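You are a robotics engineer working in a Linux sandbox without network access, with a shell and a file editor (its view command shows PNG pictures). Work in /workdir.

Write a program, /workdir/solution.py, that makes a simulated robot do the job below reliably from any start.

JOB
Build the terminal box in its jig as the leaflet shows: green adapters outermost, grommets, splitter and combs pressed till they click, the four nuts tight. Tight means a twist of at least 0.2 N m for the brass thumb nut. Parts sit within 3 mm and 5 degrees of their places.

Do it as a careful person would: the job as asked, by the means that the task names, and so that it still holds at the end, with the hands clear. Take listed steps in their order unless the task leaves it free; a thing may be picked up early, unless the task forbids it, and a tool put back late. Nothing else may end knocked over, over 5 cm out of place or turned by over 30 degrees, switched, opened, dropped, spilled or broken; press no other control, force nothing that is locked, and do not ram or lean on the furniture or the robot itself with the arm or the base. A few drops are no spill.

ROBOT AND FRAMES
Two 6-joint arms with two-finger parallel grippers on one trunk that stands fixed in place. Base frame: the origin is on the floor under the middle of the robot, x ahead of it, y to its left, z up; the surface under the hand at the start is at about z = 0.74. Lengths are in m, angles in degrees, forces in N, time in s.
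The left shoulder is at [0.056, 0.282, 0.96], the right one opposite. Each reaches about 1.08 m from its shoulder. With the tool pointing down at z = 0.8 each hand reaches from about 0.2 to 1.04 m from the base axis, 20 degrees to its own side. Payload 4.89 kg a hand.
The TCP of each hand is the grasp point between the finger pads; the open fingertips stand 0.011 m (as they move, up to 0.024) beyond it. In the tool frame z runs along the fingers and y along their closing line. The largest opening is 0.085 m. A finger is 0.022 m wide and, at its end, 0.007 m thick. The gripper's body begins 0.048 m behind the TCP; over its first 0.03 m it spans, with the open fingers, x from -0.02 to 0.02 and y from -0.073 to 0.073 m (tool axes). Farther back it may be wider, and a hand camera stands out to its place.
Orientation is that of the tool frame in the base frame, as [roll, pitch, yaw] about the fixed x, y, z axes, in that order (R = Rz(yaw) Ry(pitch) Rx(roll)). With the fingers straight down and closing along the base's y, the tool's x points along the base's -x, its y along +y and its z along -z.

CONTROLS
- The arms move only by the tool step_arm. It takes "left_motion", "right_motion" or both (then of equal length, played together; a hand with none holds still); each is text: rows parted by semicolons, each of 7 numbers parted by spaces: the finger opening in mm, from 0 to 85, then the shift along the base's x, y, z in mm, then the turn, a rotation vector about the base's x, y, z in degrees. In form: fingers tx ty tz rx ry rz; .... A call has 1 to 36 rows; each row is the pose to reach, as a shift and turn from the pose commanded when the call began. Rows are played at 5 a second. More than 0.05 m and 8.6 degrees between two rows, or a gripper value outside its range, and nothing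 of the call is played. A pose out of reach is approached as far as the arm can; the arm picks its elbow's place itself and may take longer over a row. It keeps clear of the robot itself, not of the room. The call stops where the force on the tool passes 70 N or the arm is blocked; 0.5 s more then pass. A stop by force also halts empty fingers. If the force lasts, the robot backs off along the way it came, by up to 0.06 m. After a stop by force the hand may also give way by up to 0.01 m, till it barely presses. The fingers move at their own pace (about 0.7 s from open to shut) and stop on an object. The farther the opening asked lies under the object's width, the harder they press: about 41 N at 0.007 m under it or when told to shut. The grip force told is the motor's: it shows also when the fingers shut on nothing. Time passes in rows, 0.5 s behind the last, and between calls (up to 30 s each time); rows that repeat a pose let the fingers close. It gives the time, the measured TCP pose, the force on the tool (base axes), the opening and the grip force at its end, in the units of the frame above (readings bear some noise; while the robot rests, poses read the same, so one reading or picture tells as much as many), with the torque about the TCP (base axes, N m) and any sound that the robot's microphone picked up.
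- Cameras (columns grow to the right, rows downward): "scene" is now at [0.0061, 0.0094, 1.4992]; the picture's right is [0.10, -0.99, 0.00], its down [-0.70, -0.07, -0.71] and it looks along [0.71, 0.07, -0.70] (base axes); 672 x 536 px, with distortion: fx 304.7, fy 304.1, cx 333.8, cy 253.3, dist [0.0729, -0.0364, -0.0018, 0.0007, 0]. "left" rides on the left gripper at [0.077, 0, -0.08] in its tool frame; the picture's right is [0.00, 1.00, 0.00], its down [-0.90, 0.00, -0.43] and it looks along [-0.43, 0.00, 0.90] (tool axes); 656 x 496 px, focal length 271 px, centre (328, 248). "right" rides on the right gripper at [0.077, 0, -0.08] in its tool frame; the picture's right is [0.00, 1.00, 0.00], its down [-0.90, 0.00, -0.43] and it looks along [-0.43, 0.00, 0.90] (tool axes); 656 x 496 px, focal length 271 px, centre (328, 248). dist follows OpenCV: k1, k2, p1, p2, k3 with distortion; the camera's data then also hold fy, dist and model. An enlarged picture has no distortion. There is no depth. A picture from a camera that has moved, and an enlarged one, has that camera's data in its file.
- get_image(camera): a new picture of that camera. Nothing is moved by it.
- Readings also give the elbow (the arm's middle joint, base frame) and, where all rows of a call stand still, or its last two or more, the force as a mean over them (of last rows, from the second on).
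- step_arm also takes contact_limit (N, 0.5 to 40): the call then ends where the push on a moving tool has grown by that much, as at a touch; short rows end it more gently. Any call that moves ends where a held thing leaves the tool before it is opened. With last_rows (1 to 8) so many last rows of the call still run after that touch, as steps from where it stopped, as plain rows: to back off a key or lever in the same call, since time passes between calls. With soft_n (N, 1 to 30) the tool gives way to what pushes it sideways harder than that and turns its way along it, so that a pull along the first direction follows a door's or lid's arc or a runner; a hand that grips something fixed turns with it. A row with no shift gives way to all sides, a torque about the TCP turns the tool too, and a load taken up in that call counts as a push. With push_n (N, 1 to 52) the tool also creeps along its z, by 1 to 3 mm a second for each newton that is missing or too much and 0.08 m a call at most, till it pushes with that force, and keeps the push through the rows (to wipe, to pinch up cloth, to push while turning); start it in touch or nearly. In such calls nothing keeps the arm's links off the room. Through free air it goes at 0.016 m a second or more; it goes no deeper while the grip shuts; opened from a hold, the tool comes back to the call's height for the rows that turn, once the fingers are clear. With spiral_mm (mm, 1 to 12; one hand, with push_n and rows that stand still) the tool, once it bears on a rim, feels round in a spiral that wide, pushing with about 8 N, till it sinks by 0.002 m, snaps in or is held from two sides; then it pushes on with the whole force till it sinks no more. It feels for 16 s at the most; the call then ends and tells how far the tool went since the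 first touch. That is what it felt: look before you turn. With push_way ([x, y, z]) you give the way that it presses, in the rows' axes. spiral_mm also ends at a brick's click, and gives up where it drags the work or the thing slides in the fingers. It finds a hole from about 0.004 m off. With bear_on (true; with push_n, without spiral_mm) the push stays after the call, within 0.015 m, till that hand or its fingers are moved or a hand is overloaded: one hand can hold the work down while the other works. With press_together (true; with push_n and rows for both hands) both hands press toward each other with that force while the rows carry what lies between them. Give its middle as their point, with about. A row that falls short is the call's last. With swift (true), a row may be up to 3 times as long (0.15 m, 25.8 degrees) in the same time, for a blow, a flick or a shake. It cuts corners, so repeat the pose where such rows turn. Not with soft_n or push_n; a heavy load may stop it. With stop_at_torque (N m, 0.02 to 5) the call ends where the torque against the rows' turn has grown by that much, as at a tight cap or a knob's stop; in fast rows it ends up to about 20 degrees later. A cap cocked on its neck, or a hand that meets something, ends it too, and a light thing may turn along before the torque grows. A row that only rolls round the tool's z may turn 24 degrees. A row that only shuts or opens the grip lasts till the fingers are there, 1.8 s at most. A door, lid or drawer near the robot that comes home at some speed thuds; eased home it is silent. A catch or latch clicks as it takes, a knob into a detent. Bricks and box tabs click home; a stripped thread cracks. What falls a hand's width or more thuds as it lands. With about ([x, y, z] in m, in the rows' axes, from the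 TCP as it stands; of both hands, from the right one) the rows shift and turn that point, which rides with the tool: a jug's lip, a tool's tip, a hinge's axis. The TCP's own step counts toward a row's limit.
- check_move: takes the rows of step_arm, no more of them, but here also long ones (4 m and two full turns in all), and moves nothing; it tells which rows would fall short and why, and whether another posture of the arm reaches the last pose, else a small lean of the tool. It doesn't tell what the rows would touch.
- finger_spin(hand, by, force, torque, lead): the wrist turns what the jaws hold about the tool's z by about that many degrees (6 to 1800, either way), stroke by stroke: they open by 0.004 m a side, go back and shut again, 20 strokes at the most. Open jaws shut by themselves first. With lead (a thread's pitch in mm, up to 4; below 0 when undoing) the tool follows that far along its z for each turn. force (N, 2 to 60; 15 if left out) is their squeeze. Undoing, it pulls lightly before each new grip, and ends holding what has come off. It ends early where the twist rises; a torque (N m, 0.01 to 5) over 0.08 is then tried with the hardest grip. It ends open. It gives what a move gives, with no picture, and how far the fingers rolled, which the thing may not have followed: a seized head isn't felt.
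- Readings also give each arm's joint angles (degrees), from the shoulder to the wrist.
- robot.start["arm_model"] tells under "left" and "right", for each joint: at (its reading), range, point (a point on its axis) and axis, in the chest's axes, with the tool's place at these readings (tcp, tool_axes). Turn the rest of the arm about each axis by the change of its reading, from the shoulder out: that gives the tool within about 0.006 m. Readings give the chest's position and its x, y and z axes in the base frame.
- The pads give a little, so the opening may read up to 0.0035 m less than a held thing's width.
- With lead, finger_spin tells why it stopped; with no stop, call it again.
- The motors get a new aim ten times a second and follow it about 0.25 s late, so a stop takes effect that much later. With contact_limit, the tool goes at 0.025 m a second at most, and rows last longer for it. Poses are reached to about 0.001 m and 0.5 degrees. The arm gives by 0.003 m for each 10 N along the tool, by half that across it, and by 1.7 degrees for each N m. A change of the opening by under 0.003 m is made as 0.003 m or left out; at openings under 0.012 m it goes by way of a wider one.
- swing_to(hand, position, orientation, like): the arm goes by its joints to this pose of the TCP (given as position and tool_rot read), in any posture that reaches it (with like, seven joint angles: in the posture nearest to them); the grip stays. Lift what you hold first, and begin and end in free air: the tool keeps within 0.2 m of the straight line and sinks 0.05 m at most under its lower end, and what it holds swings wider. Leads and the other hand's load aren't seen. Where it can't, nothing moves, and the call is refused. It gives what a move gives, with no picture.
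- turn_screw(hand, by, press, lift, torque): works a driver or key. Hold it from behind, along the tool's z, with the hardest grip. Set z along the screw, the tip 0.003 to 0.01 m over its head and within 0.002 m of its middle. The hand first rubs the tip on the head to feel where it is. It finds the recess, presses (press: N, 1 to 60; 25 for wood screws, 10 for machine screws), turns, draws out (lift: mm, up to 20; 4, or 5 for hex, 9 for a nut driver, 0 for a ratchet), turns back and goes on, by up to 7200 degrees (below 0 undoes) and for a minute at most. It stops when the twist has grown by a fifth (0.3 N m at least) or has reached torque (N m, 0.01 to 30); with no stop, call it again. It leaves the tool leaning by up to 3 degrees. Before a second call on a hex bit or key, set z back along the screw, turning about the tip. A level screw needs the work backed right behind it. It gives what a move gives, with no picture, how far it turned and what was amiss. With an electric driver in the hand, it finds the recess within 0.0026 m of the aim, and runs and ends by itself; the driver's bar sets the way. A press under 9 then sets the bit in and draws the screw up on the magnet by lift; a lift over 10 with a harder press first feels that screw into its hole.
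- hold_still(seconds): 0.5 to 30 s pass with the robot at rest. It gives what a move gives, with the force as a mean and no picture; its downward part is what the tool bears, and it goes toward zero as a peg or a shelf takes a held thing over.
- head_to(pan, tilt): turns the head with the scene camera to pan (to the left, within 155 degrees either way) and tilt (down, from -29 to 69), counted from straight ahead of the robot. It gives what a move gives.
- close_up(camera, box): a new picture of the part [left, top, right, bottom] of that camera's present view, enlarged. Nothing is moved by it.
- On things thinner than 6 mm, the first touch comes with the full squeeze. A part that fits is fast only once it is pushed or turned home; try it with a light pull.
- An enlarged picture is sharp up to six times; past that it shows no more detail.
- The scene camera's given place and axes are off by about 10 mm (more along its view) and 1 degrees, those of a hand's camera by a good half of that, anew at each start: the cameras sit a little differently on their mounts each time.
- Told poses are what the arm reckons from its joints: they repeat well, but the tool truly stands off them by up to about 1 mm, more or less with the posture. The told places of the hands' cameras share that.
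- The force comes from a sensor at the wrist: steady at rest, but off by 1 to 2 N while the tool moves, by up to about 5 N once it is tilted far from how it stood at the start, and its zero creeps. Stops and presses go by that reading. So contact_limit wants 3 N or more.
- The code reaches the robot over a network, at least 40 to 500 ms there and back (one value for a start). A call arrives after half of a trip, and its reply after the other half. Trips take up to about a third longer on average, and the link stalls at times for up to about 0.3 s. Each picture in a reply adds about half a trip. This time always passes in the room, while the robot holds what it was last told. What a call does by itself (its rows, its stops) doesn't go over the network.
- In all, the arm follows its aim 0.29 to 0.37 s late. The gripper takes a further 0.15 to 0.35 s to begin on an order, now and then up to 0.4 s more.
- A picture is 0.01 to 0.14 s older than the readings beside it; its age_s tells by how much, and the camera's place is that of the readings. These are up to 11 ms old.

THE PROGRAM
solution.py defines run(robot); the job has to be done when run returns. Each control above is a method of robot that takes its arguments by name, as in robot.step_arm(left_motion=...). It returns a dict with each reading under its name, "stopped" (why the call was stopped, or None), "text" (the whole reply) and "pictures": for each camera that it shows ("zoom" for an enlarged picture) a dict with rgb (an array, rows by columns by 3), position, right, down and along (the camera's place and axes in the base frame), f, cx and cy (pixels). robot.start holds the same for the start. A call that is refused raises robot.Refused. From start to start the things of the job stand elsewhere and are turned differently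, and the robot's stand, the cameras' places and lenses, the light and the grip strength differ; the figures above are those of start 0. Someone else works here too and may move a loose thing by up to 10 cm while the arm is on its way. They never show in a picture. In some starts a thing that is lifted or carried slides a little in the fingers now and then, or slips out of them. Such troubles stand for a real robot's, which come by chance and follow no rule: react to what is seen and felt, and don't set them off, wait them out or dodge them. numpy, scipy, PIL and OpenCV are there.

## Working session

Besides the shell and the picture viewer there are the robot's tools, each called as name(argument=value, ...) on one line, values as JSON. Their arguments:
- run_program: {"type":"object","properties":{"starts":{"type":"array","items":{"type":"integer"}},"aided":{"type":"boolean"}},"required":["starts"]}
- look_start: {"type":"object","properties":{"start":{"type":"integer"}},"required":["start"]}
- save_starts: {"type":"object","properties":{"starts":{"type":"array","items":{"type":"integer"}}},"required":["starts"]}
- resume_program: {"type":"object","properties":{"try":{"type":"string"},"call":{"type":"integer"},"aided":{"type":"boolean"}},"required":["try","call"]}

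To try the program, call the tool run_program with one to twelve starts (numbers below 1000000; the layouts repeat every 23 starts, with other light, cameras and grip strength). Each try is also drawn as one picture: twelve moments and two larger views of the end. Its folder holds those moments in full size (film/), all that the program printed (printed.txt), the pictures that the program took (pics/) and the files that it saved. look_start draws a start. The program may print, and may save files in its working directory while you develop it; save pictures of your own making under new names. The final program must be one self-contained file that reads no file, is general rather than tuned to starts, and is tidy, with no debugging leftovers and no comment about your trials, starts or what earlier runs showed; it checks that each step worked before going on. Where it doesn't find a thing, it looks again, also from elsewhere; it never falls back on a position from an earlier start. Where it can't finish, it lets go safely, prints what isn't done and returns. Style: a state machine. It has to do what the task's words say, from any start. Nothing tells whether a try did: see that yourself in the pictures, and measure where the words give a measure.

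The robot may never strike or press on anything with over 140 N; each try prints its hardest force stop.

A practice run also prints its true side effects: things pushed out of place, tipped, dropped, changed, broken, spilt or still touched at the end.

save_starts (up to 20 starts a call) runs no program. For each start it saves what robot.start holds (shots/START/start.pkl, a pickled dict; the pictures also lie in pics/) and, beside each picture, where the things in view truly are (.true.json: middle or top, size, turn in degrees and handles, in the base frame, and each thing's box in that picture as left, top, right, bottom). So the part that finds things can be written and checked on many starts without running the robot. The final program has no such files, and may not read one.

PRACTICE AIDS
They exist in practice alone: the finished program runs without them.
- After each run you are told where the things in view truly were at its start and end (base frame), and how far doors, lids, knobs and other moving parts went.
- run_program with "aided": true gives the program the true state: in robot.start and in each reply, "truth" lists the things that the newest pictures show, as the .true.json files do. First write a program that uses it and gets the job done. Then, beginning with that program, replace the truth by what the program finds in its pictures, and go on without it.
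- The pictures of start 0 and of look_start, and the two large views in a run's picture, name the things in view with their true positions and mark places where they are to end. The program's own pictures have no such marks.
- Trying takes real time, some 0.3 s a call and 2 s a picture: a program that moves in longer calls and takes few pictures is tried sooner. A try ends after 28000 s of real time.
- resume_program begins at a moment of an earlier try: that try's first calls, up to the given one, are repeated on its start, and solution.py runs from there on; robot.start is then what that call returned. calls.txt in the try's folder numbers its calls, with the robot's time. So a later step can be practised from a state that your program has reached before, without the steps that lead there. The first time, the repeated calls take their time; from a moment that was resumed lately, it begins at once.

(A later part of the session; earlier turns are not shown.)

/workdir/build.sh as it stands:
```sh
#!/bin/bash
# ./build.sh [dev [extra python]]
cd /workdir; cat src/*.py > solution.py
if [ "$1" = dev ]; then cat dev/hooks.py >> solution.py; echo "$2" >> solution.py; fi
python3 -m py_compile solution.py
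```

View /workdir/v/a.png

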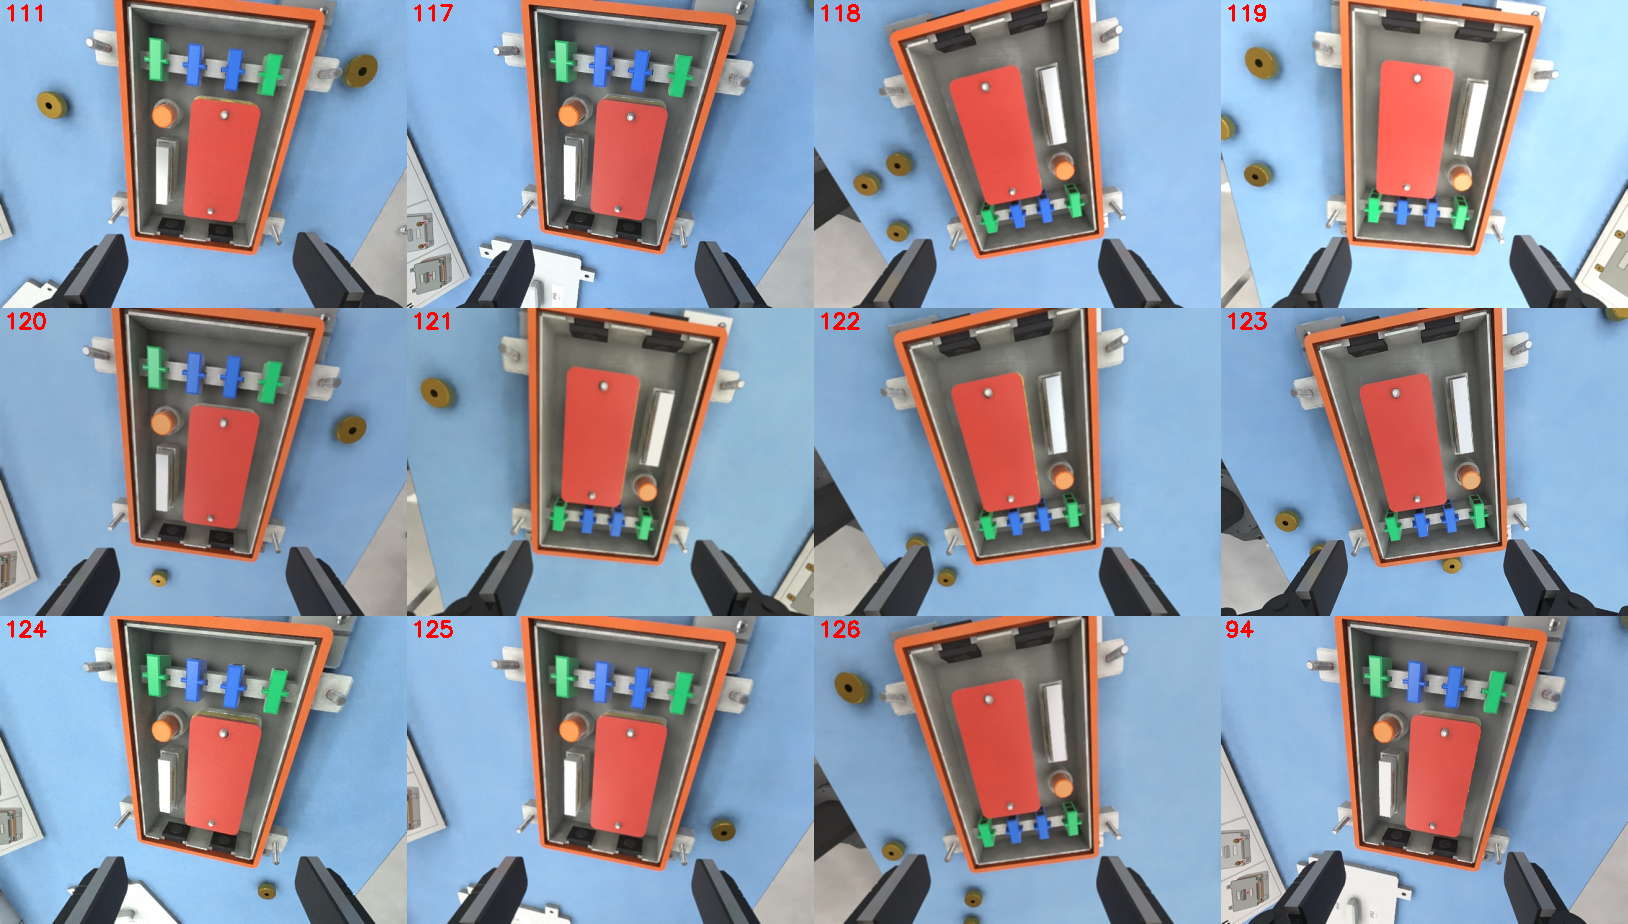

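```bash
cd /workdir && cp -r src src_019 && ./build.sh && wc solution.py && grep -n -i -E "open\(|pickle|truth|debug|trial|run [0-9]|start [0-9]|TODO|imwrite|import " solution.py; python3 -m pyflakes solution.py 2>&1 | head; awk 'length>150' solution.py | wc -l; head -30 runs/019_start94/calls.txt | cut -c1-250; grep -c . runs/019_start94/calls.txt; grep -n -i -E "snap|finger_spin" runs/019_start94/calls.txt | cut -c1-250 | head; cat dev/inside.py
```

```text
  1919  12989 105656 solution.py
8:import enum
9:import functools
10:import itertools
11:import math
12:from collections import namedtuple
14:import cv2
15:import numpy as np
16:from scipy.optimize import least_squares
17:from scipy.spatial import ConvexHull
18:from scipy.spatial.transform import Rotation
python3.13: No module named pyflakes
0
1 3.6 s step_arm
2 3.7 s get_image
3 9.6 s step_arm
4 13.0 s step_arm
5 13.1 s get_image
6 18.8 s step_arm
7 18.9 s get_image
8 23.3 s step_arm
9 23.4 s get_image
10 30.5 s step_arm
11 30.6 s get_image
12 49.3 s step_arm
13 53.5 s step_arm
14 53.5 s get_image
15 57.8 s step_arm
16 57.9 s get_image
17 65.0 s step_arm
18 65.0 s get_image
19 90.7 s step_arm
20 90.8 s get_image
21 94.8 s close_up
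22 104.5 s step_arm
23 104.6 s close_up
24 105.9 s step_arm
25 108.9 s step_arm
26 110.0 s step_arm
27 112.3 s step_arm
28 113.4 s step_arm
29 117.9 s step_arm
30 120.9 s step_arm
574
462:462 970.4 s finger_spin
463:463 1010.1 s finger_spin
486:486 1108.9 s finger_spin
487:487 1147.4 s finger_spin
511:511 1249.1 s finger_spin
512:512 1288.6 s finger_spin
535:535 1388.0 s finger_spin
536:536 1427.9 s finger_spin
543:543 1500.5 s finger_spin
547:547 1569.1 s finger_spin
# inside.py RUN : the close-up of the housing taken when the gasket was checked, for each start (works on final builds too)
import sys,glob,re,cv2,numpy as np,pickle,os
ims=[]
for d in sorted(glob.glob(f'/workdir/runs/{sys.argv[1]}_start*')):
    files=sorted([f for f in glob.glob(d+'/pics/*.png') if not os.path.basename(f).startswith('000_')],key=lambda f:int(os.path.basename(f).split('_')[0]))
    L=pickle.load(open(d+'/log.pkl','rb'))['log']
    F=dict(zip([e['n'] for e in L if 'pic' in e],files))
    n=[int(l[1:l.index(']')]) for l in open(d+'/trace.txt') if 'CHECK gasket' in l][-1]
    k=min(k for k in F if k>n)
    im=cv2.resize(cv2.imread(F[k]),None,fx=0.62,fy=0.62,interpolation=cv2.INTER_AREA)
    cv2.putText(im,d.split('start')[-1],(4,20),0,0.7,(0,0,255),2); ims.append(im)
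while len(ims)%4: ims.append(np.zeros_like(ims[0]))
cv2.imwrite('/workdir/v/a.png',np.vstack([np.hstack(ims[i:i+4]) for i in range(0,len(ims),4)]))
```

```bash
cd /workdir && cat src/30_arm.py src/47_fallen.py
```

```text
# ---------------------------------------------------------------------------------------------------------------------
# The arms
# ---------------------------------------------------------------------------------------------------------------------

DOWN = np.diag([-1.0, 1.0, -1.0, 1.0])
MOUNT = shift(0.077, 0, -0.08) @ turn("y", -25.5) @ turn("z", 90)
CARRY_HEIGHT = 0.085
FULL_STRETCH = 0.814
Posture = namedtuple("Posture", "stretch roll joints")


class Mishap(Exception):
    """A step didn't go as it should."""


class Collision(Mishap):
    """The arm has run into something."""


def tool_pose(position, yaw=0.0, lean=(0.0, 0.0)):
    """The tool pointing down, turned by yaw and then tipped by a level rotation vector, both in degrees."""
    return shift(*position) @ nudge([0, 0, 0, *lean, 0]) @ turn("z", yaw) @ DOWN


def yaw_and_lean(pose):
    axis = np.cross(-UP, pose[:3, 2])
    lean = unit(axis[:2]) * tilt(pose @ DOWN)
    return heading(nudge([0, 0, 0, *-lean, 0]) @ pose @ DOWN), lean


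def raised(pose, height):
    return shift(0, 0, height) @ pose


def backed(tool, height):
    """The tool drawn back to so much higher, by the steepest way that keeps its pads in their planes."""
    way = UP - tool[:3, 1] * tool[2, 1]
    return shift(*way * height / way[2]) @ tool


class Link:
    """Passes calls on to the robot, and keeps its newest readings and what it has heard."""

    def __init__(self, robot):
        self.robot, self.readings, self.heard = robot, robot.start, ""

    def call(self, control, **arguments):
        try:
            reply = getattr(self.robot, control)(**arguments)
        except self.robot.Refused as refusal:
            raise Mishap(f"{control} was refused: {refusal}") from refusal
        if "left_position" in reply:
            self.readings = reply
            self.heard += str(reply.get("heard", ""))
        return reply


class Arm:
    """An arm with its hand and camera. Its load is the thing that it holds, with its pose in the tool's frame."""

    def __init__(self, link, side):
        self.link, self.side = link, side
        self.outward = 1 if side == "left" else -1
        self.shoulder = np.array([0.06, 0.42 * self.outward, 0.96])
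        self.home = tool_pose([0.55, 0.5 * self.outward, 1.05])
        self.mount, self.lens, self.table_colour, self.asked, self.load = MOUNT, None, None, 85.0, None

    def reading(self, name):
        return self.link.readings[f"{self.side}_{name}"]

    @property
    def tool(self):
        pose = shift(*self.reading("position"))
        pose[:3, :3] = Rotation.from_euler("xyz", self.reading("tool_rot"), degrees=True).as_matrix()
        return pose

    @property
    def opening(self):
        return self.reading("opening") / MM

    @property
    def empty(self):
        return self.opening < self.asked + 2.5

    def posture(self, pose):
        """How far the elbow is stretched and the wrist rolled at this pose, and where the wrist's joints are."""
        (xx, yx, zx, px), (xy, yy, zy, py), (xz, yz, zz, pz) = pose[:3].tolist()
        wrist = np.array([px - 0.242 * zx, py - 0.242 * zy, pz - 0.242 * zz])
        x, y = wrist[0] - self.shoulder[0], wrist[1] - self.shoulder[1]
        angle = math.atan2(y, x) + self.outward * math.asin(min(1.0, 0.134 / math.hypot(x, y)))
        c, s = math.cos(angle), math.sin(angle)
        ahead = np.array([-zz * c, -zz * s, zx * c + zy * s]) / math.hypot(zz, zx * c + zy * s)
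        bend = wrist - 0.1 * ahead
        forearm = bend + 0.134 * self.outward * np.array([-s, c, 0.0])
        roll = math.degrees(math.atan2(ahead @ (yx, yy, yz), -ahead @ (xx, xy, xz)))
        return Posture(math.dist(forearm, self.shoulder), roll, (wrist, bend, forearm))

    def reaches(self, pose):
        posture = self.posture(pose)
        return 0.3 < posture.stretch < FULL_STRETCH - 0.002 and abs(posture.roll) < 168

    def eased(self, pose):
        """The pose, leaning outward by as much as the arm needs to reach it."""
        x, y = unit((pose[:3, 3] - self.shoulder)[:2])
        for _ in range(60):
            if self.posture(pose).stretch > FULL_STRETCH:
                pose = about(pose[:3, 3], nudge([0, 0, 0, 0.2 * y, -0.2 * x, 0])) @ pose
        return pose

    def play(self, poses, **options):
        """Plays the poses as rows. They count from the measured pose, which takes out the arm's standing error."""
        start = self.tool
        rows = []
        for pose in poses:
            rotation = Rotation.from_matrix(pose[:3, :3] @ start[:3, :3].T).as_rotvec(degrees=True)
            rows.append(" ".join(f"{value:.3f}" for value in (self.asked, *(pose[:3, 3] - start[:3, 3]) / MM, *rotation)))
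        return self.link.call("step_arm", **{f"{self.side}_motion": "; ".join(rows)}, **options)

    def line(self, start, end, stride):
        """Poses from start to end, at most a stride apart, along which the wrist rolls within its range."""
        (yaw0, lean0), (yaw1, lean1) = yaw_and_lean(start), yaw_and_lean(end)
        rolled = self.posture(start).roll - self.posture(end).roll
        swing = rolled + wrap(yaw1 - yaw0 - rolled)
        way = end[:3, 3] - start[:3, 3]
        count = math.ceil(max(np.linalg.norm(way) / stride, (abs(swing) + np.linalg.norm(lean1 - lean0)) / 7.0, 0.1))
        return [tool_pose(start[:3, 3] + way * k / count, yaw0 + swing * k / count, lean0 + (lean1 - lean0) * k / count)
                for k in range(1, count + 1)]

    def move(self, *stations, stride=0.035):
        """Goes through free air by way of the stations, and checks that it has come to the last."""
        poses = []
        for station in stations:
            poses += self.line(poses[-1] if poses else self.tool, station, stride)
        poses = [self.eased(pose) for pose in poses + poses[-1:]]
        for first in range(0, len(poses), 36):
            self.play_freely(poses[first:first + 36])
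        for allowed in (1.0, 3.0):
            error = difference(self.tool, poses[-1])
            if np.linalg.norm(error[:3]) < allowed and np.linalg.norm(error[3:]) < allowed / 2:
                return
            self.play_freely(self.line(self.tool, poses[-1], stride) + poses[-1:])
        if np.linalg.norm(difference(self.tool, poses[-1])[:3]) > 3:
            raise Mishap(f"the {self.side} arm fell short")

    def play_freely(self, poses):
        self.check(self.play(poses))

    def check(self, reply, touch=False):
        if "passed its limit" in str(reply["stopped"]) and not touch:
            raise Collision(f"the {self.side} hand has met something")
        if self.load and self.empty:
            raise Mishap(f"the {self.load.kind.name} has slipped out of the fingers")
        if reply["stopped"] and not touch:
            raise Mishap(f"the {self.side} arm was stopped: {reply['stopped']}")

    def fingers(self, opening):
        self.asked = float(np.clip(opening, 0, 85))
        self.play([self.tool] * 2)

    def release(self, opening):
        self.load = None
        self.fingers(opening)

    def corners(self, pose):
        """The corners of the hand and of its load, with the tool at this pose."""
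        points = carry(pose, hand_shape(round(self.asked)).corners)
        return np.vstack([points, carry(pose @ self.load.pose, self.load.kind.shape.corners)]) if self.load else points

    def shortfall(self, pose):
        """By how much the hand or its load hangs too low to pass over everything on the table."""
        return max(0.0, TABLE + CARRY_HEIGHT - self.corners(pose)[:, 2].min())

    def travel(self, goal, walls=()):
        """Rises clear of everything on the table, goes over to above the goal, off the walls, and comes down to it."""
        def high(pose):
            return raised(pose, self.shortfall(pose))

        def clear(pose):
            for shape, wall in walls:
                x, y, z = carry(inverse(wall), self.corners(pose)).T
                near = (np.abs(x) < shape.high[0] + 0.04) & (z < shape.high[2] + 0.02)
                pose = shift(*-wall[:3, 1] * np.max(y[near] + 0.015, initial=0.0)) @ pose
            return high(pose)

        start, end = high(self.tool), high(goal)
        self.move(start, *[clear(pose) for pose in self.line(start, end, 0.035)[:-1]], end, goal)

    def lower(self, goal, limit):
        """Goes slowly toward the goal till the push has grown by the limit; tells how far short of it the tool stands."""
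        self.check(self.play(self.line(self.tool, raised(goal, -0.0005), 0.002), contact_limit=limit), touch=True)
        return self.tool[2, 3] - goal[2, 3]

    def push(self, force, seconds, way=(0.0, 0.0, 0.0), **options):
        """Presses with this force for so long, standing still or sliding along the way."""
        poses = [shift(*np.multiply(way, share)) @ self.tool for share in np.linspace(0, 1, round(5 * seconds))]
        self.check(self.play(poses, push_n=force, **options), touch=True)

    def rise(self, height=None):
        """Goes straight up, by this height or else till it is clear, also from a pose in which it presses on something."""
        height = (height or self.shortfall(self.tool)) + 0.0005 * max(0.0, self.reading("force")[2])
        self.play_freely([self.eased(pose) for pose in self.line(self.tool, raised(self.tool, height), 0.008)])

    def viewpoint(self, point, distance, roll=0.0):
        """A pose from which the camera looks down on the point, leaning out only as far as the arm needs to."""
        away, roll = unit((point - self.shoulder)[:2]), np.clip(roll, -120, 120)
        for lean in range(0, 55, 5):
            pose = tool_pose([0, 0, 0], math.degrees(math.atan2(away[1], away[0])) - roll, (lean * away[1], -lean * away[0]))
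            pose[:3, 3] = point - carry(pose, MOUNT[:3, 3] + distance * unit(np.array([-0.25, 0, 1])))
            if self.reaches(pose):
                return pose
        return None

    def look(self, point=None, radius=None):
        """A picture; with a point and a radius, an enlarged one of the ball around that point."""
        if point is None:
            self.lens = Picture(self.link.call("get_image", camera=self.side)["pictures"][self.side], self.tool, self.opening)
            return self.lens
        seen, size = carry(inverse(self.tool @ self.mount), point), self.lens.size
        half = size * np.clip(self.lens.focal * radius * np.linalg.norm(seen) / seen[2] ** 2 / size[1], 1 / 12, 1 / 2)
        middle = np.clip(self.lens.pixels(seen), half, size - half)
        box = [round(value) for value in (*middle - half, *middle + half)]
        return Picture(self.link.call("close_up", camera=self.side, box=box)["pictures"]["zoom"], self.tool, self.opening)


# ---------------------------------------------------------------------------------------------------------------------
# Finding a part that has fallen and may lie anyhow
# ---------------------------------------------------------------------------------------------------------------------

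def newcomers(arm, before, after, near):
    """The places of what shows on the table now and didn't from the same viewpoint before; the likeliest first."""
    camera, (rows, columns) = after.tool @ arm.mount, np.indices(after.size[::-1])
    points = on_plane(after, camera, np.c_[columns.ravel(), rows.ravel()], TABLE + 0.025).reshape(*rows.shape, 3)
    spots = before.pixels(carry(inverse(before.tool @ arm.mount), points)).astype(np.float32)
    old = cv2.remap(before.smooth, spots, None, cv2.INTER_LINEAR, borderMode=cv2.BORDER_REPLICATE)
    old *= np.median(after.smooth / old, axis=(0, 1))
    change = np.linalg.norm(after.smooth - np.clip(after.smooth, cv2.erode(old, None), cv2.dilate(old, None)), axis=2)
    overview = Overview(after, camera, arm.table_colour, [(finger_shape(round(after.opening)), inverse(arm.mount))])
    mask = grown(grown((change > 14) & (overview.tints > 0) & ~overview.hidden, -1), 1)
    count, labels = cv2.connectedComponents(grown(mask, 4 * overview.per_mm).astype(np.uint8))
    pieces = [piece for piece in (mask & (labels == label) for label in range(1, count)) if piece.sum() > 50 * overview.per_mm ** 2]
    away = [np.linalg.norm((points[piece] - near)[:, :2], axis=1).min() for piece in pieces]
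    order = np.argsort([(0.04 + distance) ** 2 / math.sqrt(piece.sum()) for piece, distance in zip(pieces, away)])
    return [np.average(points[pieces[k]], 0, change[pieces[k]]) for k in order if away[k] < 0.25]


@functools.lru_cache(maxsize=None)
def aspects(shape, count=400, points=48):
    """Directions all round a shape, and for each: edge points that show from there, their tangents, and the edges' length."""
    z, angle = 1 - (2 * np.arange(count) + 1) / count, np.arange(count) * math.pi * (3 - math.sqrt(5))
    directions = np.c_[np.sqrt(1 - z * z) * np.cos(angle), np.sqrt(1 - z * z) * np.sin(angle), z]
    picks, lengths = [], []
    for direction in directions:
        chosen, outer = shape.facing(shape.middle + 0.25 * direction)
        across = np.linalg.norm(np.cross(shape.tangents[chosen], direction), axis=1)
        run = np.cumsum(shape.share[chosen] * across * np.where(outer, 1.0, 0.4))
        picks.append(chosen[np.searchsorted(run, (np.arange(points) + 0.5) / points * run[-1])])
        lengths.append(run[-1])
    return [np.float32(one) for one in (directions, shape.points[picks] - shape.middle, shape.tangents[picks], lengths)]


class Evidence:
    """A shrunk picture: how near each pixel is to an edge of each direction, its tint, and the depth of what is known."""

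    SHRINK, BINS = 3, 8

    def __init__(self, bench, arm, picture, kind):
        self.shape, self.back = kind.shape, np.float32(inverse(picture.tool @ arm.mount))
        self.focal, self.centre = picture.focal / self.SHRINK, (picture.centre + 0.5) / self.SHRINK
        small = cv2.resize(picture.smooth, None, fx=1 / self.SHRINK, fy=1 / self.SHRINK, interpolation=cv2.INTER_AREA)
        dx, dy = cv2.Sobel(small, -1, 1, 0), cv2.Sobel(small, -1, 0, 1)
        edges = cv2.Canny(np.int16(dx), np.int16(dy), 12, 24, L2gradient=True) > 0
        bins = (np.arctan2(2 * (dx * dy).sum(2), (dx * dx - dy * dy).sum(2)) / (2 * math.pi) + 0.5) * self.BINS - 0.5
        self.distances = np.array([cv2.distanceTransform(np.uint8(~edges | (np.abs(wrap(bins - k, self.BINS)) > 0.9)), cv2.DIST_L2, 5)
                                   for k in range(self.BINS)])
        fitting = np.float32([max(kind.tints.get(name, 0), kind.underside.get(name, 0)) for name in TINTS])
        self.tinted = cv2.resize(fitting[tint_map(picture, arm.table_colour)], edges.shape[::-1], interpolation=cv2.INTER_AREA)
        rows, columns = np.indices((picture.size[1] // 8, picture.size[0] // 8)) * 8 + 3.5
        ends = carry(self.back, on_plane(picture, picture.tool @ arm.mount, np.c_[columns.ravel(), rows.ravel()], TABLE))
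        ways = [shape.meets(inverse(pose)[:3, 3], carry(inverse(pose), ends)) for shape, pose in bench.screens(arm, picture, bench.loose)]
        self.depth = cv2.resize(cv2.dilate(np.float32(np.min(ways, 0) * ends[:, 2]).reshape(rows.shape), None), edges.shape[::-1])

    def scorer(self, blur):
        """A function that rates many poses at once, given as turns and middles, forgiving errors of so many pixels."""
        near = np.exp(-(self.distances / blur) ** 2 / 2)
        tinted = cv2.GaussianBlur(cv2.dilate(self.tinted, np.ones((2 * round(blur / 2) + 3,) * 2)), (0, 0), blur / 2)
        worth = np.array([one - 0.7 * cv2.blur(one, (round(6 * blur) + 9,) * 2) - 0.2 - (1 - tinted) for one in near])
        directions, points, tangents, lengths = aspects(self.shape)

        def score(turns, middles):
            turns, middles = (self.back[:3, :3] @ turns).transpose(0, 2, 1), carry(self.back, middles)[:, None]
            aspect = np.argmin((middles * turns).sum(2) @ directions.T, axis=1)
            x, y, z = np.maximum(points[aspect] @ turns + middles, np.float32([-9, -9, 0.01])).transpose(2, 0, 1)
            tx, ty, tz = (tangents[aspect] @ turns).transpose(2, 0, 1)
            bins = np.floor(np.arctan2(ty * z - y * tz, tx * z - x * tz) * (self.BINS / math.pi)).astype(int) % self.BINS
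            columns = np.clip(x / z * self.focal + self.centre[0], 0, worth.shape[2] - 1).astype(int)
            rows = np.clip(y / z * self.focal + self.centre[1], 0, worth.shape[1] - 1).astype(int)
            return np.where(z > self.depth[rows, columns] + 0.004, -0.25, worth[bins, rows, columns]).mean(1) * lengths[aspect]
        return score


def flat_poses(kind):
    return np.array([turn("z", yaw) @ rest for rest in kind.rests for yaw in range(0, 360, 3)])


def fallen_poses(bench, arm, kind, pictures, eye, point):
    """The likeliest poses of an unknown part that shows near a point from an eye: many are tried, and the best are bettered."""
    def rate(turns, middles, blur):
        scorers = [view.scorer(blur) for view in views]
        batches = zip(*(np.array_split(np.float32(many), len(turns) // 2000 + 1) for many in (turns, middles)))
        known = sum(np.linalg.norm(middles - middle, axis=1) < 0.006 for middle in bench.middles(kind.shape))
        return np.concatenate([sum(score(*batch) for score in scorers) for batch in batches]) - 1e6 * known

    def swings(count, angle):
        return Rotation.from_rotvec(chance.normal(0, angle, (count, 3))).as_matrix()

    shape, chance, count = kind.shape, np.random.default_rng(), 100000
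    views = [Evidence(bench, arm, picture, kind) for picture in pictures]
    pixel = np.linalg.norm(carry(views[0].back, point)) / views[0].focal
    turns = np.vstack([swings(count, 0.2) @ chance.choice(flat_poses(kind), count)[:, :3, :3], swings(count, 2.0)])
    heights = TABLE + np.abs(turns[:, 2]) @ (shape.high - shape.middle) + chance.uniform(-0.004, 0.055, len(turns))
    middles = eye + (point - eye) * ((heights - eye[2]) / (point - eye)[2])[:, None]
    middles[:, :2] += chance.normal(0, 0.002 + 0.15 * shape.radius, (len(turns), 2))
    scores = rate(turns, middles, 6.0)
    for keep, blur in ((2000, 5.0), (1200, 4.0), (700, 3.0), (400, 2.5), (250, 2.0), (150, 1.5), (100, 1.2), (100, 1.0)):
        best, tries = np.argsort(-scores)[:keep], 30000 // keep
        stride = blur * pixel * 0.6
        turns = swings(keep * tries, stride / shape.radius * 1.3) @ np.repeat(turns[best], tries, 0)
        middles = np.repeat(middles[best], tries, 0) + chance.normal(0, stride, (keep * tries, 3)) * [1, 1, 1.5]
        scores = rate(turns, middles, blur)
        best = scores.reshape(keep, tries).argmax(1) + tries * np.arange(keep)
        turns, middles, scores = turns[best], middles[best], scores[best]
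    for _ in range(6):
        best, pose = np.argmax(scores), np.eye(4)
        pose[:3, :3] = turns[best]
        yield shift(*middles[best]) @ pose @ shift(*-shape.middle)
        scores[(kind.apart(turns, pose) < 8) & (np.linalg.norm(middles - middles[best], axis=1) < 4 * pixel)] = -math.inf


def fit_fallen(bench, arm, kind, guesses, pictures):
    """The thing that the pictures show near one of the guesses or turned over; its score is the share of its edges found."""
    def best_of(poses):
        fits = [(fit(sights(pose), [3, 3, 3, 5, 5, 5], (max(2.0, 30 * shape.radius), 1.5, 1, 0.5)), pose) for pose in poses]
        fits = [(found, moved(shape, pose, found.x)) for found, pose in fits]
        found, pose = max(fits, key=lambda one: one[0].evidence - 15 * max(0.0, sunk(one[1]) / MM - 1.5))
        return pose, found.support

    def sunk(pose):
        return max(TABLE - lowest(shape, pose), -clearance(shape, pose, [(one, bench.housing @ seat) for one, seat in bench.built]))

    shape, sights = kind.shape, sights_of(bench, arm, Thing(kind, guesses[0]), pictures)
    pose, _ = best_of(guesses)
    pose, support = best_of([pose] + [pose @ about(shape.middle, turn(axis, 180)) for axis in "xyz"])
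    middle, flat = carry(pose, shape.middle), min(flat_poses(kind), key=lambda one: kind.apart(one, pose))
    if kind.apart(flat, pose) < 6 and middle[2] < TABLE + carry(flat, shape.middle)[2] + 0.0015:
        return Thing(kind, shift(*middle[:2], TABLE) @ flat, support)
    return Thing(kind, pose, support, propped=True)
```

run_program(starts=[127,128,129,130,131,132,133,138,139,20,21,22])

```text
start 127: the program ran to its end; ended at 1833 s after 562 calls; force stops 0; side effects: none; picture: runs/020_start127/film.png
truly, at the start (base frame, m): green duplex adapter middle [0.674, -0.073, 0.753], turned -130.0 degrees; blue duplex adapter middle [0.665, 0.091, 0.753], turned -29.0 degrees; blue duplex adapter middle [0.674, -0.148, 0.753], turned 11.0 degrees; green duplex adapter middle [0.616, 0.019, 0.753], turned -167.0 degrees; drying capsule middle [0.635, -0.187, 0.759], turned 12.0 degrees; white splice cassette middle [0.743, 0.557, 0.746], turned -88.0 degrees; yellow splice cassette middle [0.735, 0.332, 0.746], turned -82.0 degrees; cassette lid middle [0.946, 0.103, 0.744], turned 93.0 degrees; rim gasket middle [0.874, -0.219, 0.744], turned -41.0 degrees; housing cover middle [0.935, 0.474, 0.753], turned 150.0 degrees; cable grommet middle [0.842, 0.257, 0.749], turned -115.0 degrees; cable grommet middle [0.642, 0.142, 0.749], turned -34.0 degrees; mini splitter middle [0.983, -0.012, 0.746], turned -22.0 degrees; splice comb middle [0.699, 0.432, 0.744], turned -78.0 degrees; splice comb middle [0.636, 0.482, 0.744], turned -125.0 degrees; brass thumb nut middle [0.903, 0.245, 0.747], turned 164.0 degrees
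truly, at the end (base frame, m): rim gasket middle [0.795, 0.101, 0.786], turned 90.0 degrees; housing cover middle [0.795, 0.101, 0.803], turned 90.0 degrees; brass thumb nut middle [0.715, 0.171, 0.805], turned 120.0 degrees; brass thumb nut middle [0.875, 0.03, 0.805], turned -128.0 degrees; brass thumb nut middle [0.715, 0.031, 0.805], turned 138.0 degrees; brass thumb nut middle [0.875, 0.17, 0.805], turned 158.0 degrees; boot guide middle [0.54, -0.755, 0.754], turned -90.0 degrees
PICK: the grommet isn't where it was

start 128: the program ran to its end; ended at 1881 s after 587 calls; force stops 1, the hardest at 70 N; side effects: none; picture: runs/020_start128/film.png
truly, at the start (base frame, m): green duplex adapter middle [0.653, -0.2, 0.753], turned 56.0 degrees; blue duplex adapter middle [0.782, -0.027, 0.753], turned 134.0 degrees; blue duplex adapter middle [0.71, -0.157, 0.753], turned 97.0 degrees; green duplex adapter middle [0.657, -0.294, 0.753], turned -20.0 degrees; drying capsule middle [0.659, -0.008, 0.759], turned 165.0 degrees; white splice cassette middle [0.776, 0.515, 0.746], turned -119.0 degrees; yellow splice cassette middle [0.729, 0.346, 0.746], turned -86.0 degrees; cassette lid middle [0.96, 0.22, 0.744], turned -118.0 degrees; rim gasket middle [0.864, -0.24, 0.744], turned 113.0 degrees; housing cover middle [1.007, 0.505, 0.753], turned 145.0 degrees; cable grommet middle [0.598, 0.24, 0.749], turned -106.0 degrees; cable grommet middle [0.64, 0.304, 0.749], turned 145.0 degrees; mini splitter middle [0.912, -0.076, 0.746], turned -29.0 degrees; splice comb middle [0.793, 0.375, 0.744], turned 74.0 degrees; splice comb middle [0.659, 0.439, 0.744], turned -168.0 degrees; brass thumb nut middle [0.71, -0.013, 0.747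], turned 174.0 degrees
truly, at the end (base frame, m): rim gasket middle [0.795, 0.15, 0.786], turned -91.0 degrees; housing cover middle [0.795, 0.15, 0.803], turned 90.0 degrees; brass thumb nut middle [0.715, 0.08, 0.805], turned 132.0 degrees; brass thumb nut middle [0.875, 0.219, 0.805], turned 131.0 degrees; brass thumb nut middle [0.715, 0.22, 0.805], turned -150.0 degrees; brass thumb nut middle [0.875, 0.079, 0.805], turned 73.0 degrees; boot guide middle [0.54, -0.705, 0.754], turned -90.0 degrees

start 129: the program ran to its end; ended at 2018 s after 676 calls; force stops 0; side effects: none; picture: runs/020_start129/film.png
truly, at the start (base frame, m): green duplex adapter middle [0.82, 0.03, 0.753], turned 160.0 degrees; blue duplex adapter middle [0.864, -0.046, 0.753], turned 49.0 degrees; blue duplex adapter middle [0.735, -0.028, 0.753], turned 8.0 degrees; green duplex adapter middle [0.928, -0.047, 0.753], turned -177.0 degrees; drying capsule middle [0.633, -0.213, 0.759], turned -38.0 degrees; white splice cassette middle [0.68, 0.694, 0.746], turned 31.0 degrees; yellow splice cassette middle [0.748, 0.416, 0.746], turned -89.0 degrees; cassette lid middle [0.986, 0.199, 0.744], turned 83.0 degrees; rim gasket middle [0.861, -0.191, 0.744], turned -88.0 degrees; housing cover middle [0.912, 0.474, 0.753], turned -93.0 degrees; cable grommet middle [0.673, 0.478, 0.749], turned -104.0 degrees; cable grommet middle [0.67, 0.131, 0.749], turned 151.0 degrees; mini splitter middle [0.908, 0.072, 0.746], turned 37.0 degrees; splice comb middle [0.613, 0.344, 0.744], turned -100.0 degrees; splice comb middle [0.64, 0.563, 0.744], turned -84.0 degrees; brass thumb nut middle [0.651, 0.407, 0.747], turned -54.0 degrees
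truly, at the end (base frame, m): rim gasket middle [0.795, 0.201, 0.786], turned 90.0 degrees; housing cover middle [0.794, 0.201, 0.803], turned 90.0 degrees; brass thumb nut middle [0.875, 0.13, 0.805], turned -77.0 degrees; brass thumb nut middle [0.715, 0.271, 0.805], turned 22.0 degrees; brass thumb nut middle [0.715, 0.131, 0.805], turned -164.0 degrees; brass thumb nut middle [0.875, 0.27, 0.805], turned -157.0 degrees; boot guide middle [0.54, -0.655, 0.754], turned -90.0 degrees; polishing plate middle [0.555, -0.815, 0.787], turned -78.0 degrees
INSERT: the capsule has slipped out of the fingers
PICK: the capsule isn't where it was

start 130: the program ran to its end; ended at 2171 s after 636 calls; force stops 0; side effects: none; picture: runs/020_start130/film.png
truly, at the start (base frame, m): green duplex adapter middle [0.803, -0.141, 0.753], turned 62.0 degrees; blue duplex adapter middle [0.624, 0.184, 0.753], turned -18.0 degrees; blue duplex adapter middle [0.725, 0.041, 0.753], turned -40.0 degrees; green duplex adapter middle [0.694, -0.266, 0.753], turned -169.0 degrees; drying capsule middle [0.852, -0.076, 0.759], turned 140.0 degrees; white splice cassette middle [0.721, 0.667, 0.746], turned -170.0 degrees; yellow splice cassette middle [0.735, 0.391, 0.746], turned 78.0 degrees; cassette lid middle [0.963, 0.129, 0.744], turned -95.0 degrees; rim gasket middle [1.005, -0.163, 0.744], turned 140.0 degrees; housing cover middle [0.897, 0.425, 0.753], turned 1.0 degrees; cable grommet middle [0.94, 0.286, 0.749], turned -10.0 degrees; cable grommet middle [0.643, 0.425, 0.749], turned -89.0 degrees; mini splitter middle [0.69, -0.143, 0.746], turned 8.0 degrees; splice comb middle [0.85, 0.574, 0.744], turned -82.0 degrees; splice comb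 middle [0.717, 0.482, 0.744], turned -3.0 degrees; brass thumb nut middle [0.631, 0.48, 0.747], turned -77.0 degrees
truly, at the end (base frame, m): rim gasket middle [0.795, 0.2, 0.786], turned 90.0 degrees; housing cover middle [0.795, 0.201, 0.803], turned -90.0 degrees; brass thumb nut middle [0.875, 0.27, 0.805], turned -129.0 degrees; brass thumb nut middle [0.715, 0.271, 0.805], turned 78.0 degrees; brass thumb nut middle [0.715, 0.131, 0.805], turned 157.0 degrees; brass thumb nut middle [0.875, 0.13, 0.805], turned 150.0 degrees; boot guide middle [0.54, -0.655, 0.754], turned -90.0 degrees; polishing plate middle [0.555, -0.815, 0.787], turned -78.0 degrees

start 131: the program ran to its end; ended at 1805 s after 582 calls; force stops 0; side effects: none; picture: runs/020_start131/film.png
truly, at the start (base frame, m): green duplex adapter middle [0.807, -0.012, 0.753], turned -165.0 degrees; blue duplex adapter middle [0.738, -0.014, 0.753], turned 105.0 degrees; blue duplex adapter middle [0.658, -0.073, 0.753], turned 15.0 degrees; green duplex adapter middle [0.781, -0.126, 0.753], turned -52.0 degrees; drying capsule middle [0.59, 0.039, 0.759], turned -79.0 degrees; white splice cassette middle [0.652, 0.655, 0.746], turned -21.0 degrees; yellow splice cassette middle [0.73, 0.405, 0.746], turned -99.0 degrees; cassette lid middle [0.943, 0.222, 0.744], turned -97.0 degrees; rim gasket middle [0.986, -0.117, 0.744], turned -92.0 degrees; housing cover middle [0.885, 0.49, 0.753], turned -90.0 degrees; cable grommet middle [0.761, 0.568, 0.749], turned -31.0 degrees; cable grommet middle [0.664, 0.546, 0.749], turned -77.0 degrees; mini splitter middle [0.814, -0.29, 0.746], turned -159.0 degrees; splice comb middle [0.639, 0.229, 0.744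], turned 78.0 degrees; splice comb middle [0.629, 0.442, 0.744], turned 43.0 degrees; brass thumb nut middle [0.864, 0.344, 0.747], turned 103.0 degrees
truly, at the end (base frame, m): rim gasket middle [0.795, 0.2, 0.786], turned -90.0 degrees; housing cover middle [0.795, 0.201, 0.803], turned 90.0 degrees; brass thumb nut middle [0.875, 0.131, 0.805], turned -6.0 degrees; brass thumb nut middle [0.875, 0.271, 0.805], turned -123.0 degrees; brass thumb nut middle [0.715, 0.131, 0.805], turned 50.0 degrees; brass thumb nut middle [0.715, 0.271, 0.805], turned 100.0 degrees; boot guide middle [0.54, -0.655, 0.754], turned -90.0 degrees; polishing plate middle [0.555, -0.815, 0.787], turned -78.0 degrees
INSERT: the lid has slipped out of the fingers

start 132: the program ran to its end; ended at 2026 s after 696 calls; force stops 0; side effects: none; picture: runs/020_start132/film.png
truly, at the start (base frame, m): green duplex adapter middle [0.919, 0.203, 0.753], turned 118.0 degrees; blue duplex adapter middle [0.776, -0.205, 0.753], turned -97.0 degrees; blue duplex adapter middle [0.648, -0.217, 0.753], turned -126.0 degrees; green duplex adapter middle [0.787, -0.07, 0.753], turned -102.0 degrees; drying capsule middle [0.785, -0.391, 0.759], turned -22.0 degrees; white splice cassette middle [0.638, 0.447, 0.746], turned -89.0 degrees; yellow splice cassette middle [0.733, 0.368, 0.746], turned 90.0 degrees; cassette lid middle [0.939, 0.089, 0.744], turned -81.0 degrees; rim gasket middle [0.961, -0.26, 0.744], turned 90.0 degrees; housing cover middle [0.896, 0.385, 0.753], turned -83.0 degrees; cable grommet middle [0.665, 0.095, 0.749], turned -8.0 degrees; cable grommet middle [0.656, 0.161, 0.749], turned 161.0 degrees; mini splitter middle [0.848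, -0.105, 0.746], turned 13.0 degrees; splice comb middle [0.719, 0.489, 0.744], turned -3.0 degrees; splice comb middle [0.932, 0.528, 0.744], turned 0.0 degrees; brass thumb nut middle [0.636, 0.234, 0.747], turned -156.0 degrees
truly, at the end (base frame, m): rim gasket middle [0.795, 0.101, 0.786], turned 90.0 degrees; housing cover middle [0.795, 0.1, 0.803], turned -90.0 degrees; brass thumb nut middle [0.875, 0.03, 0.805], turned 155.0 degrees; brass thumb nut middle [0.715, 0.031, 0.805], turned -179.0 degrees; brass thumb nut middle [0.715, 0.171, 0.805], turned 89.0 degrees; brass thumb nut middle [0.875, 0.17, 0.805], turned -30.0 degrees; boot guide middle [0.54, -0.755, 0.754], turned -90.0 degrees
PICK: the blue adapter isn't where it was
INSERT: the lid has slipped out of the fingers
INSERT: the nut has slipped out of the fingers

start 133: the program ran to its end; ended at 1955 s after 668 calls; force stops 0; side effects: none; picture: runs/020_start133/film.png
truly, at the start (base frame, m): green duplex adapter middle [0.669, -0.16, 0.753], turned -128.0 degrees; blue duplex adapter middle [0.702, -0.071, 0.753], turned 151.0 degrees; blue duplex adapter middle [0.639, -0.051, 0.753], turned 114.0 degrees; green duplex adapter middle [0.853, -0.019, 0.753], turned -98.0 degrees; drying capsule middle [0.72, -0.31, 0.759], turned 178.0 degrees; white splice cassette middle [0.634, 0.668, 0.746], turned -125.0 degrees; yellow splice cassette middle [0.765, 0.395, 0.746], turned -63.0 degrees; cassette lid middle [0.966, 0.271, 0.744], turned -113.0 degrees; rim gasket middle [0.93, -0.172, 0.744], turned 153.0 degrees; housing cover middle [0.951, 0.576, 0.753], turned 83.0 degrees; cable grommet middle [0.618, 0.164, 0.749], turned -174.0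 degrees; cable grommet middle [0.886, 0.388, 0.749], turned 82.0 degrees; mini splitter middle [0.656, 0.088, 0.746], turned 41.0 degrees; splice comb middle [0.657, 0.567, 0.744], turned 5.0 degrees; splice comb middle [0.742, 0.666, 0.744], turned -41.0 degrees; brass thumb nut middle [0.65, 0.392, 0.747], turned 155.0 degrees
truly, at the end (base frame, m): rim gasket middle [0.795, 0.2, 0.786], turned 90.0 degrees; housing cover middle [0.794, 0.201, 0.803], turned -90.0 degrees; brass thumb nut middle [0.875, 0.27, 0.805], turned 134.0 degrees; brass thumb nut middle [0.875, 0.13, 0.805], turned 42.0 degrees; brass thumb nut middle [0.715, 0.131, 0.805], turned -71.0 degrees; brass thumb nut middle [0.715, 0.271, 0.805], turned 137.0 degrees; boot guide middle [0.54, -0.655, 0.754], turned -90.0 degrees; polishing plate middle [0.555, -0.815, 0.787], turned -78.0 degrees
INSERT: the grommet has slipped out of the fingers
PICK: the comb has slipped out of the fingers
INSERT: the lid has slipped out of the fingers

start 138: the program ran to its end; ended at 1945 s after 633 calls; force stops 0; side effects: none; picture: runs/020_start138/film.png
truly, at the start (base frame, m): green duplex adapter middle [0.622, -0.053, 0.753], turned -102.0 degrees; blue duplex adapter middle [0.741, -0.071, 0.753], turned -1.0 degrees; blue duplex adapter middle [0.634, 0.019, 0.753], turned 71.0 degrees; green duplex adapter middle [0.766, -0.193, 0.753], turned 116.0 degrees; drying capsule middle [0.72, -0.117, 0.759], turned 113.0 degrees; white splice cassette middle [0.696, 0.504, 0.746], turned -89.0 degrees; yellow splice cassette middle [0.758, 0.355, 0.746], turned -88.0 degrees; cassette lid middle [0.958, 0.044, 0.744], turned -56.0 degrees; rim gasket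 middle [0.967, -0.24, 0.744], turned -130.0 degrees; housing cover middle [0.91, 0.355, 0.753], turned -93.0 degrees; cable grommet middle [0.959, 0.19, 0.749], turned -77.0 degrees; cable grommet middle [0.865, 0.552, 0.749], turned -167.0 degrees; mini splitter middle [0.631, 0.101, 0.746], turned -160.0 degrees; splice comb middle [0.792, 0.58, 0.744], turned 161.0 degrees; splice comb middle [0.721, 0.603, 0.744], turned -157.0 degrees; brass thumb nut middle [0.666, 0.167, 0.747], turned -22.0 degrees
truly, at the end (base frame, m): rim gasket middle [0.795, 0.1, 0.786], turned 89.0 degrees; housing cover middle [0.795, 0.101, 0.803], turned 90.0 degrees; brass thumb nut middle [0.875, 0.03, 0.805], turned -67.0 degrees; brass thumb nut middle [0.715, 0.171, 0.805], turned -74.0 degrees; brass thumb nut middle [0.715, 0.031, 0.805], turned -18.0 degrees; brass thumb nut middle [0.875, 0.17, 0.805], turned 80.0 degrees; boot guide middle [0.54, -0.755, 0.754], turned -90.0 degrees
INSERT: the white cassette has slipped out of the fingers
INSERT: the gasket has slipped out of the fingers

start 139: the program ran to its end; ended at 1906 s after 593 calls; force stops 0; side effects: none; picture: runs/020_start139/film.png
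truly, at the start (base frame, m): green duplex adapter middle [0.604, 0.186, 0.753], turned 25.0 degrees; blue duplex adapter middle [0.724, -0.265, 0.753], turned -118.0 degrees; blue duplex adapter middle [0.656, -0.381, 0.753], turned 110.0 degrees; green duplex adapter middle [0.973, -0.306, 0.753], turned -143.0 degrees; drying capsule middle [0.624, -0.061, 0.759], turned -134.0 degrees; white splice cassette middle [0.831, 0.539, 0.746], turned 2.0 degrees; yellow splice cassette middle [0.736, 0.324, 0.746], turned -89.0 degrees; cassette lid middle [0.957, 0.014, 0.744], turned 130.0 degrees; rim gasket middle [0.873, -0.162, 0.744], turned -12.0 degrees; housing cover middle [0.875, 0.347, 0.753], turned -89.0 degrees; cable grommet middle [0.64, -0.007, 0.749], turned 69.0 degrees; cable grommet middle [0.649, 0.393, 0.749], turned -162.0 degrees; mini splitter middle [0.634, 0.057, 0.746], turned 19.0 degrees; splice comb middle [0.622, 0.302, 0.744], turned 104.0 degrees; splice comb middle [0.695, 0.509, 0.744], turned 88.0 degrees; brass thumb nut middle [0.6, 0.457, 0.747], turned 154.0 degrees
truly, at the end (base frame, m): rim gasket middle [0.795, 0.1, 0.786], turned 90.0 degrees; housing cover middle [0.795, 0.1, 0.803], turned 90.0 degrees; brass thumb nut middle [0.875, 0.17, 0.805], turned 103.0 degrees; brass thumb nut middle [0.875, 0.03, 0.805], turned -31.0 degrees; brass thumb nut middle [0.715, 0.171, 0.805], turned -105.0 degrees; brass thumb nut middle [0.715, 0.031, 0.805], turned -166.0 degrees; boot guide middle [0.54, -0.755, 0.754], turned -90.0 degrees

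start 20: the program ran to its end; ended at 1931 s after 586 calls; force stops 0; side effects: none; picture: runs/020_start20/film.png
truly, at the start (base frame, m): green duplex adapter middle [0.695, -0.19, 0.753], turned 69.0 degrees; blue duplex adapter middle [0.929, -0.205, 0.753], turned 13.0 degrees; blue duplex adapter middle [0.75, -0.245, 0.753], turned 103.0 degrees; green duplex adapter middle [0.68, -0.101, 0.753], turned -74.0 degrees; drying capsule middle [0.679, -0.019, 0.759], turned -165.0 degrees; white splice cassette middle [0.744, 0.595, 0.746], turned -106.0 degrees; yellow splice cassette middle [0.738, 0.426, 0.746], turned -96.0 degrees; cassette lid middle [0.977, 0.191, 0.744], turned 168.0 degrees; rim gasket middle [0.885, -0.061, 0.744], turned 3.0 degrees; housing cover middle [0.898, 0.462, 0.753], turned 91.0 degrees; cable grommet middle [0.901, 0.635, 0.749], turned 154.0 degrees; cable grommet middle [0.622, 0.097, 0.749], turned 72.0 degrees; mini splitter middle [0.95, 0.1, 0.746], turned -170.0 degrees; splice comb middle [0.607, 0.459, 0.744], turned -167.0 degrees; splice comb middle [0.641, 0.507, 0.744], turned 180.0 degrees; brass thumb nut middle [0.641, 0.552, 0.747], turned 92.0 degrees
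truly, at the end (base frame, m): rim gasket middle [0.794, 0.2, 0.786], turned -90.0 degrees; housing cover middle [0.795, 0.2, 0.803], turned -91.0 degrees; brass thumb nut middle [0.715, 0.131, 0.805], turned 39.0 degrees; brass thumb nut middle [0.715, 0.271, 0.805], turned -94.0 degrees; brass thumb nut middle [0.875, 0.13, 0.805], turned 13.0 degrees; brass thumb nut middle [0.875, 0.27, 0.805], turned -40.0 degrees; boot guide middle [0.54, -0.655, 0.754], turned -90.0 degrees; polishing plate middle [0.555, -0.815, 0.787], turned -78.0 degrees

start 21: the program ran to its end; ended at 1875 s after 611 calls; force stops 0; side effects: none; picture: runs/020_start21/film.png
truly, at the start (base frame, m): green duplex adapter middle [0.642, -0.036, 0.753], turned 11.0 degrees; blue duplex adapter middle [0.631, -0.234, 0.753], turned 109.0 degrees; blue duplex adapter middle [0.723, -0.146, 0.753], turned -52.0 degrees; green duplex adapter middle [0.802, -0.301, 0.753], turned 73.0 degrees; drying capsule middle [0.658, -0.126, 0.759], turned -18.0 degrees; white splice cassette middle [0.728, 0.451, 0.746], turned 93.0 degrees; yellow splice cassette middle [0.672, 0.313, 0.746], turned -35.0 degrees; cassette lid middle [0.954, 0.162, 0.744], turned -76.0 degrees; rim gasket middle [1.003, -0.235, 0.744], turned -160.0 degrees; housing cover middle [0.885, 0.421, 0.753], turned -91.0 degrees; cable grommet middle [0.872, 0.268, 0.749], turned 82.0 degrees; cable grommet middle [0.642, 0.44, 0.749], turned 60.0 degrees; mini splitter middle [0.83, -0.15, 0.746], turned -170.0 degrees; splice comb middle [0.739, 0.553, 0.744], turned -117.0 degrees; splice comb middle [0.636, 0.502, 0.744], turned 73.0 degrees; brass thumb nut middle [0.599, 0.134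, 0.747], turned -39.0 degrees
truly, at the end (base frame, m): rim gasket middle [0.795, 0.1, 0.786], turned -90.0 degrees; housing cover middle [0.795, 0.1, 0.803], turned 90.0 degrees; brass thumb nut middle [0.715, 0.03, 0.805], turned -67.0 degrees; brass thumb nut middle [0.875, 0.029, 0.805], turned 106.0 degrees; brass thumb nut middle [0.715, 0.17, 0.805], turned 135.0 degrees; brass thumb nut middle [0.875, 0.169, 0.805], turned 50.0 degrees; boot guide middle [0.54, -0.755, 0.754], turned -90.0 degrees
INSERT: the nut has slipped out of the fingers
INSERT: the nut has slipped out of the fingers

start 22: the program ran to its end; ended at 2150 s after 663 calls; force stops 0; side effects: none; picture: runs/020_start22/film.png
truly, at the start (base frame, m): green duplex adapter middle [0.808, -0.046, 0.753], turned -150.0 degrees; blue duplex adapter middle [0.661, -0.274, 0.753], turned 147.0 degrees; blue duplex adapter middle [0.867, -0.077, 0.753], turned 119.0 degrees; green duplex adapter middle [0.719, -0.224, 0.753], turned -156.0 degrees; drying capsule middle [0.724, -0.348, 0.759], turned -141.0 degrees; white splice cassette middle [0.81, 0.578, 0.746], turned 180.0 degrees; yellow splice cassette middle [0.74, 0.354, 0.746], turned -101.0 degrees; cassette lid middle [0.967, 0.155, 0.744], turned 84.0 degrees; rim gasket middle [0.875, -0.222, 0.744], turned -94.0 degrees; housing cover middle [0.9, 0.377, 0.753], turned -96.0 degrees; cable grommet middle [0.666, 0.466, 0.749], turned -97.0 degrees; cable grommet middle [0.658, 0.022, 0.749], turned 53.0 degrees; mini splitter middle [0.626, -0.185, 0.746], turned -141.0 degrees; splice comb middle [0.615, 0.479, 0.744], turned -67.0 degrees; splice comb middle [0.663, 0.255, 0.744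], turned -156.0 degrees; brass thumb nut middle [0.631, 0.163, 0.747], turned -7.0 degrees
truly, at the end (base frame, m): rim gasket middle [0.794, 0.1, 0.786], turned 90.0 degrees; housing cover middle [0.795, 0.101, 0.803], turned 90.0 degrees; brass thumb nut middle [0.715, 0.171, 0.805], turned -53.0 degrees; brass thumb nut middle [0.875, 0.03, 0.805], turned 23.0 degrees; brass thumb nut middle [0.715, 0.031, 0.805], turned -5.0 degrees; brass thumb nut middle [0.875, 0.17, 0.805], turned 33.0 degrees; boot guide middle [0.54, -0.755, 0.754], turned -90.0 degrees
PICK: the grommet isn't where it was
PICK: the blue adapter has slipped out of the fingers
INSERT: the white cassette has slipped out of the fingers
STAGE: the nut has slipped out of the fingers
STAGE: the nut has slipped out of the fingers
```

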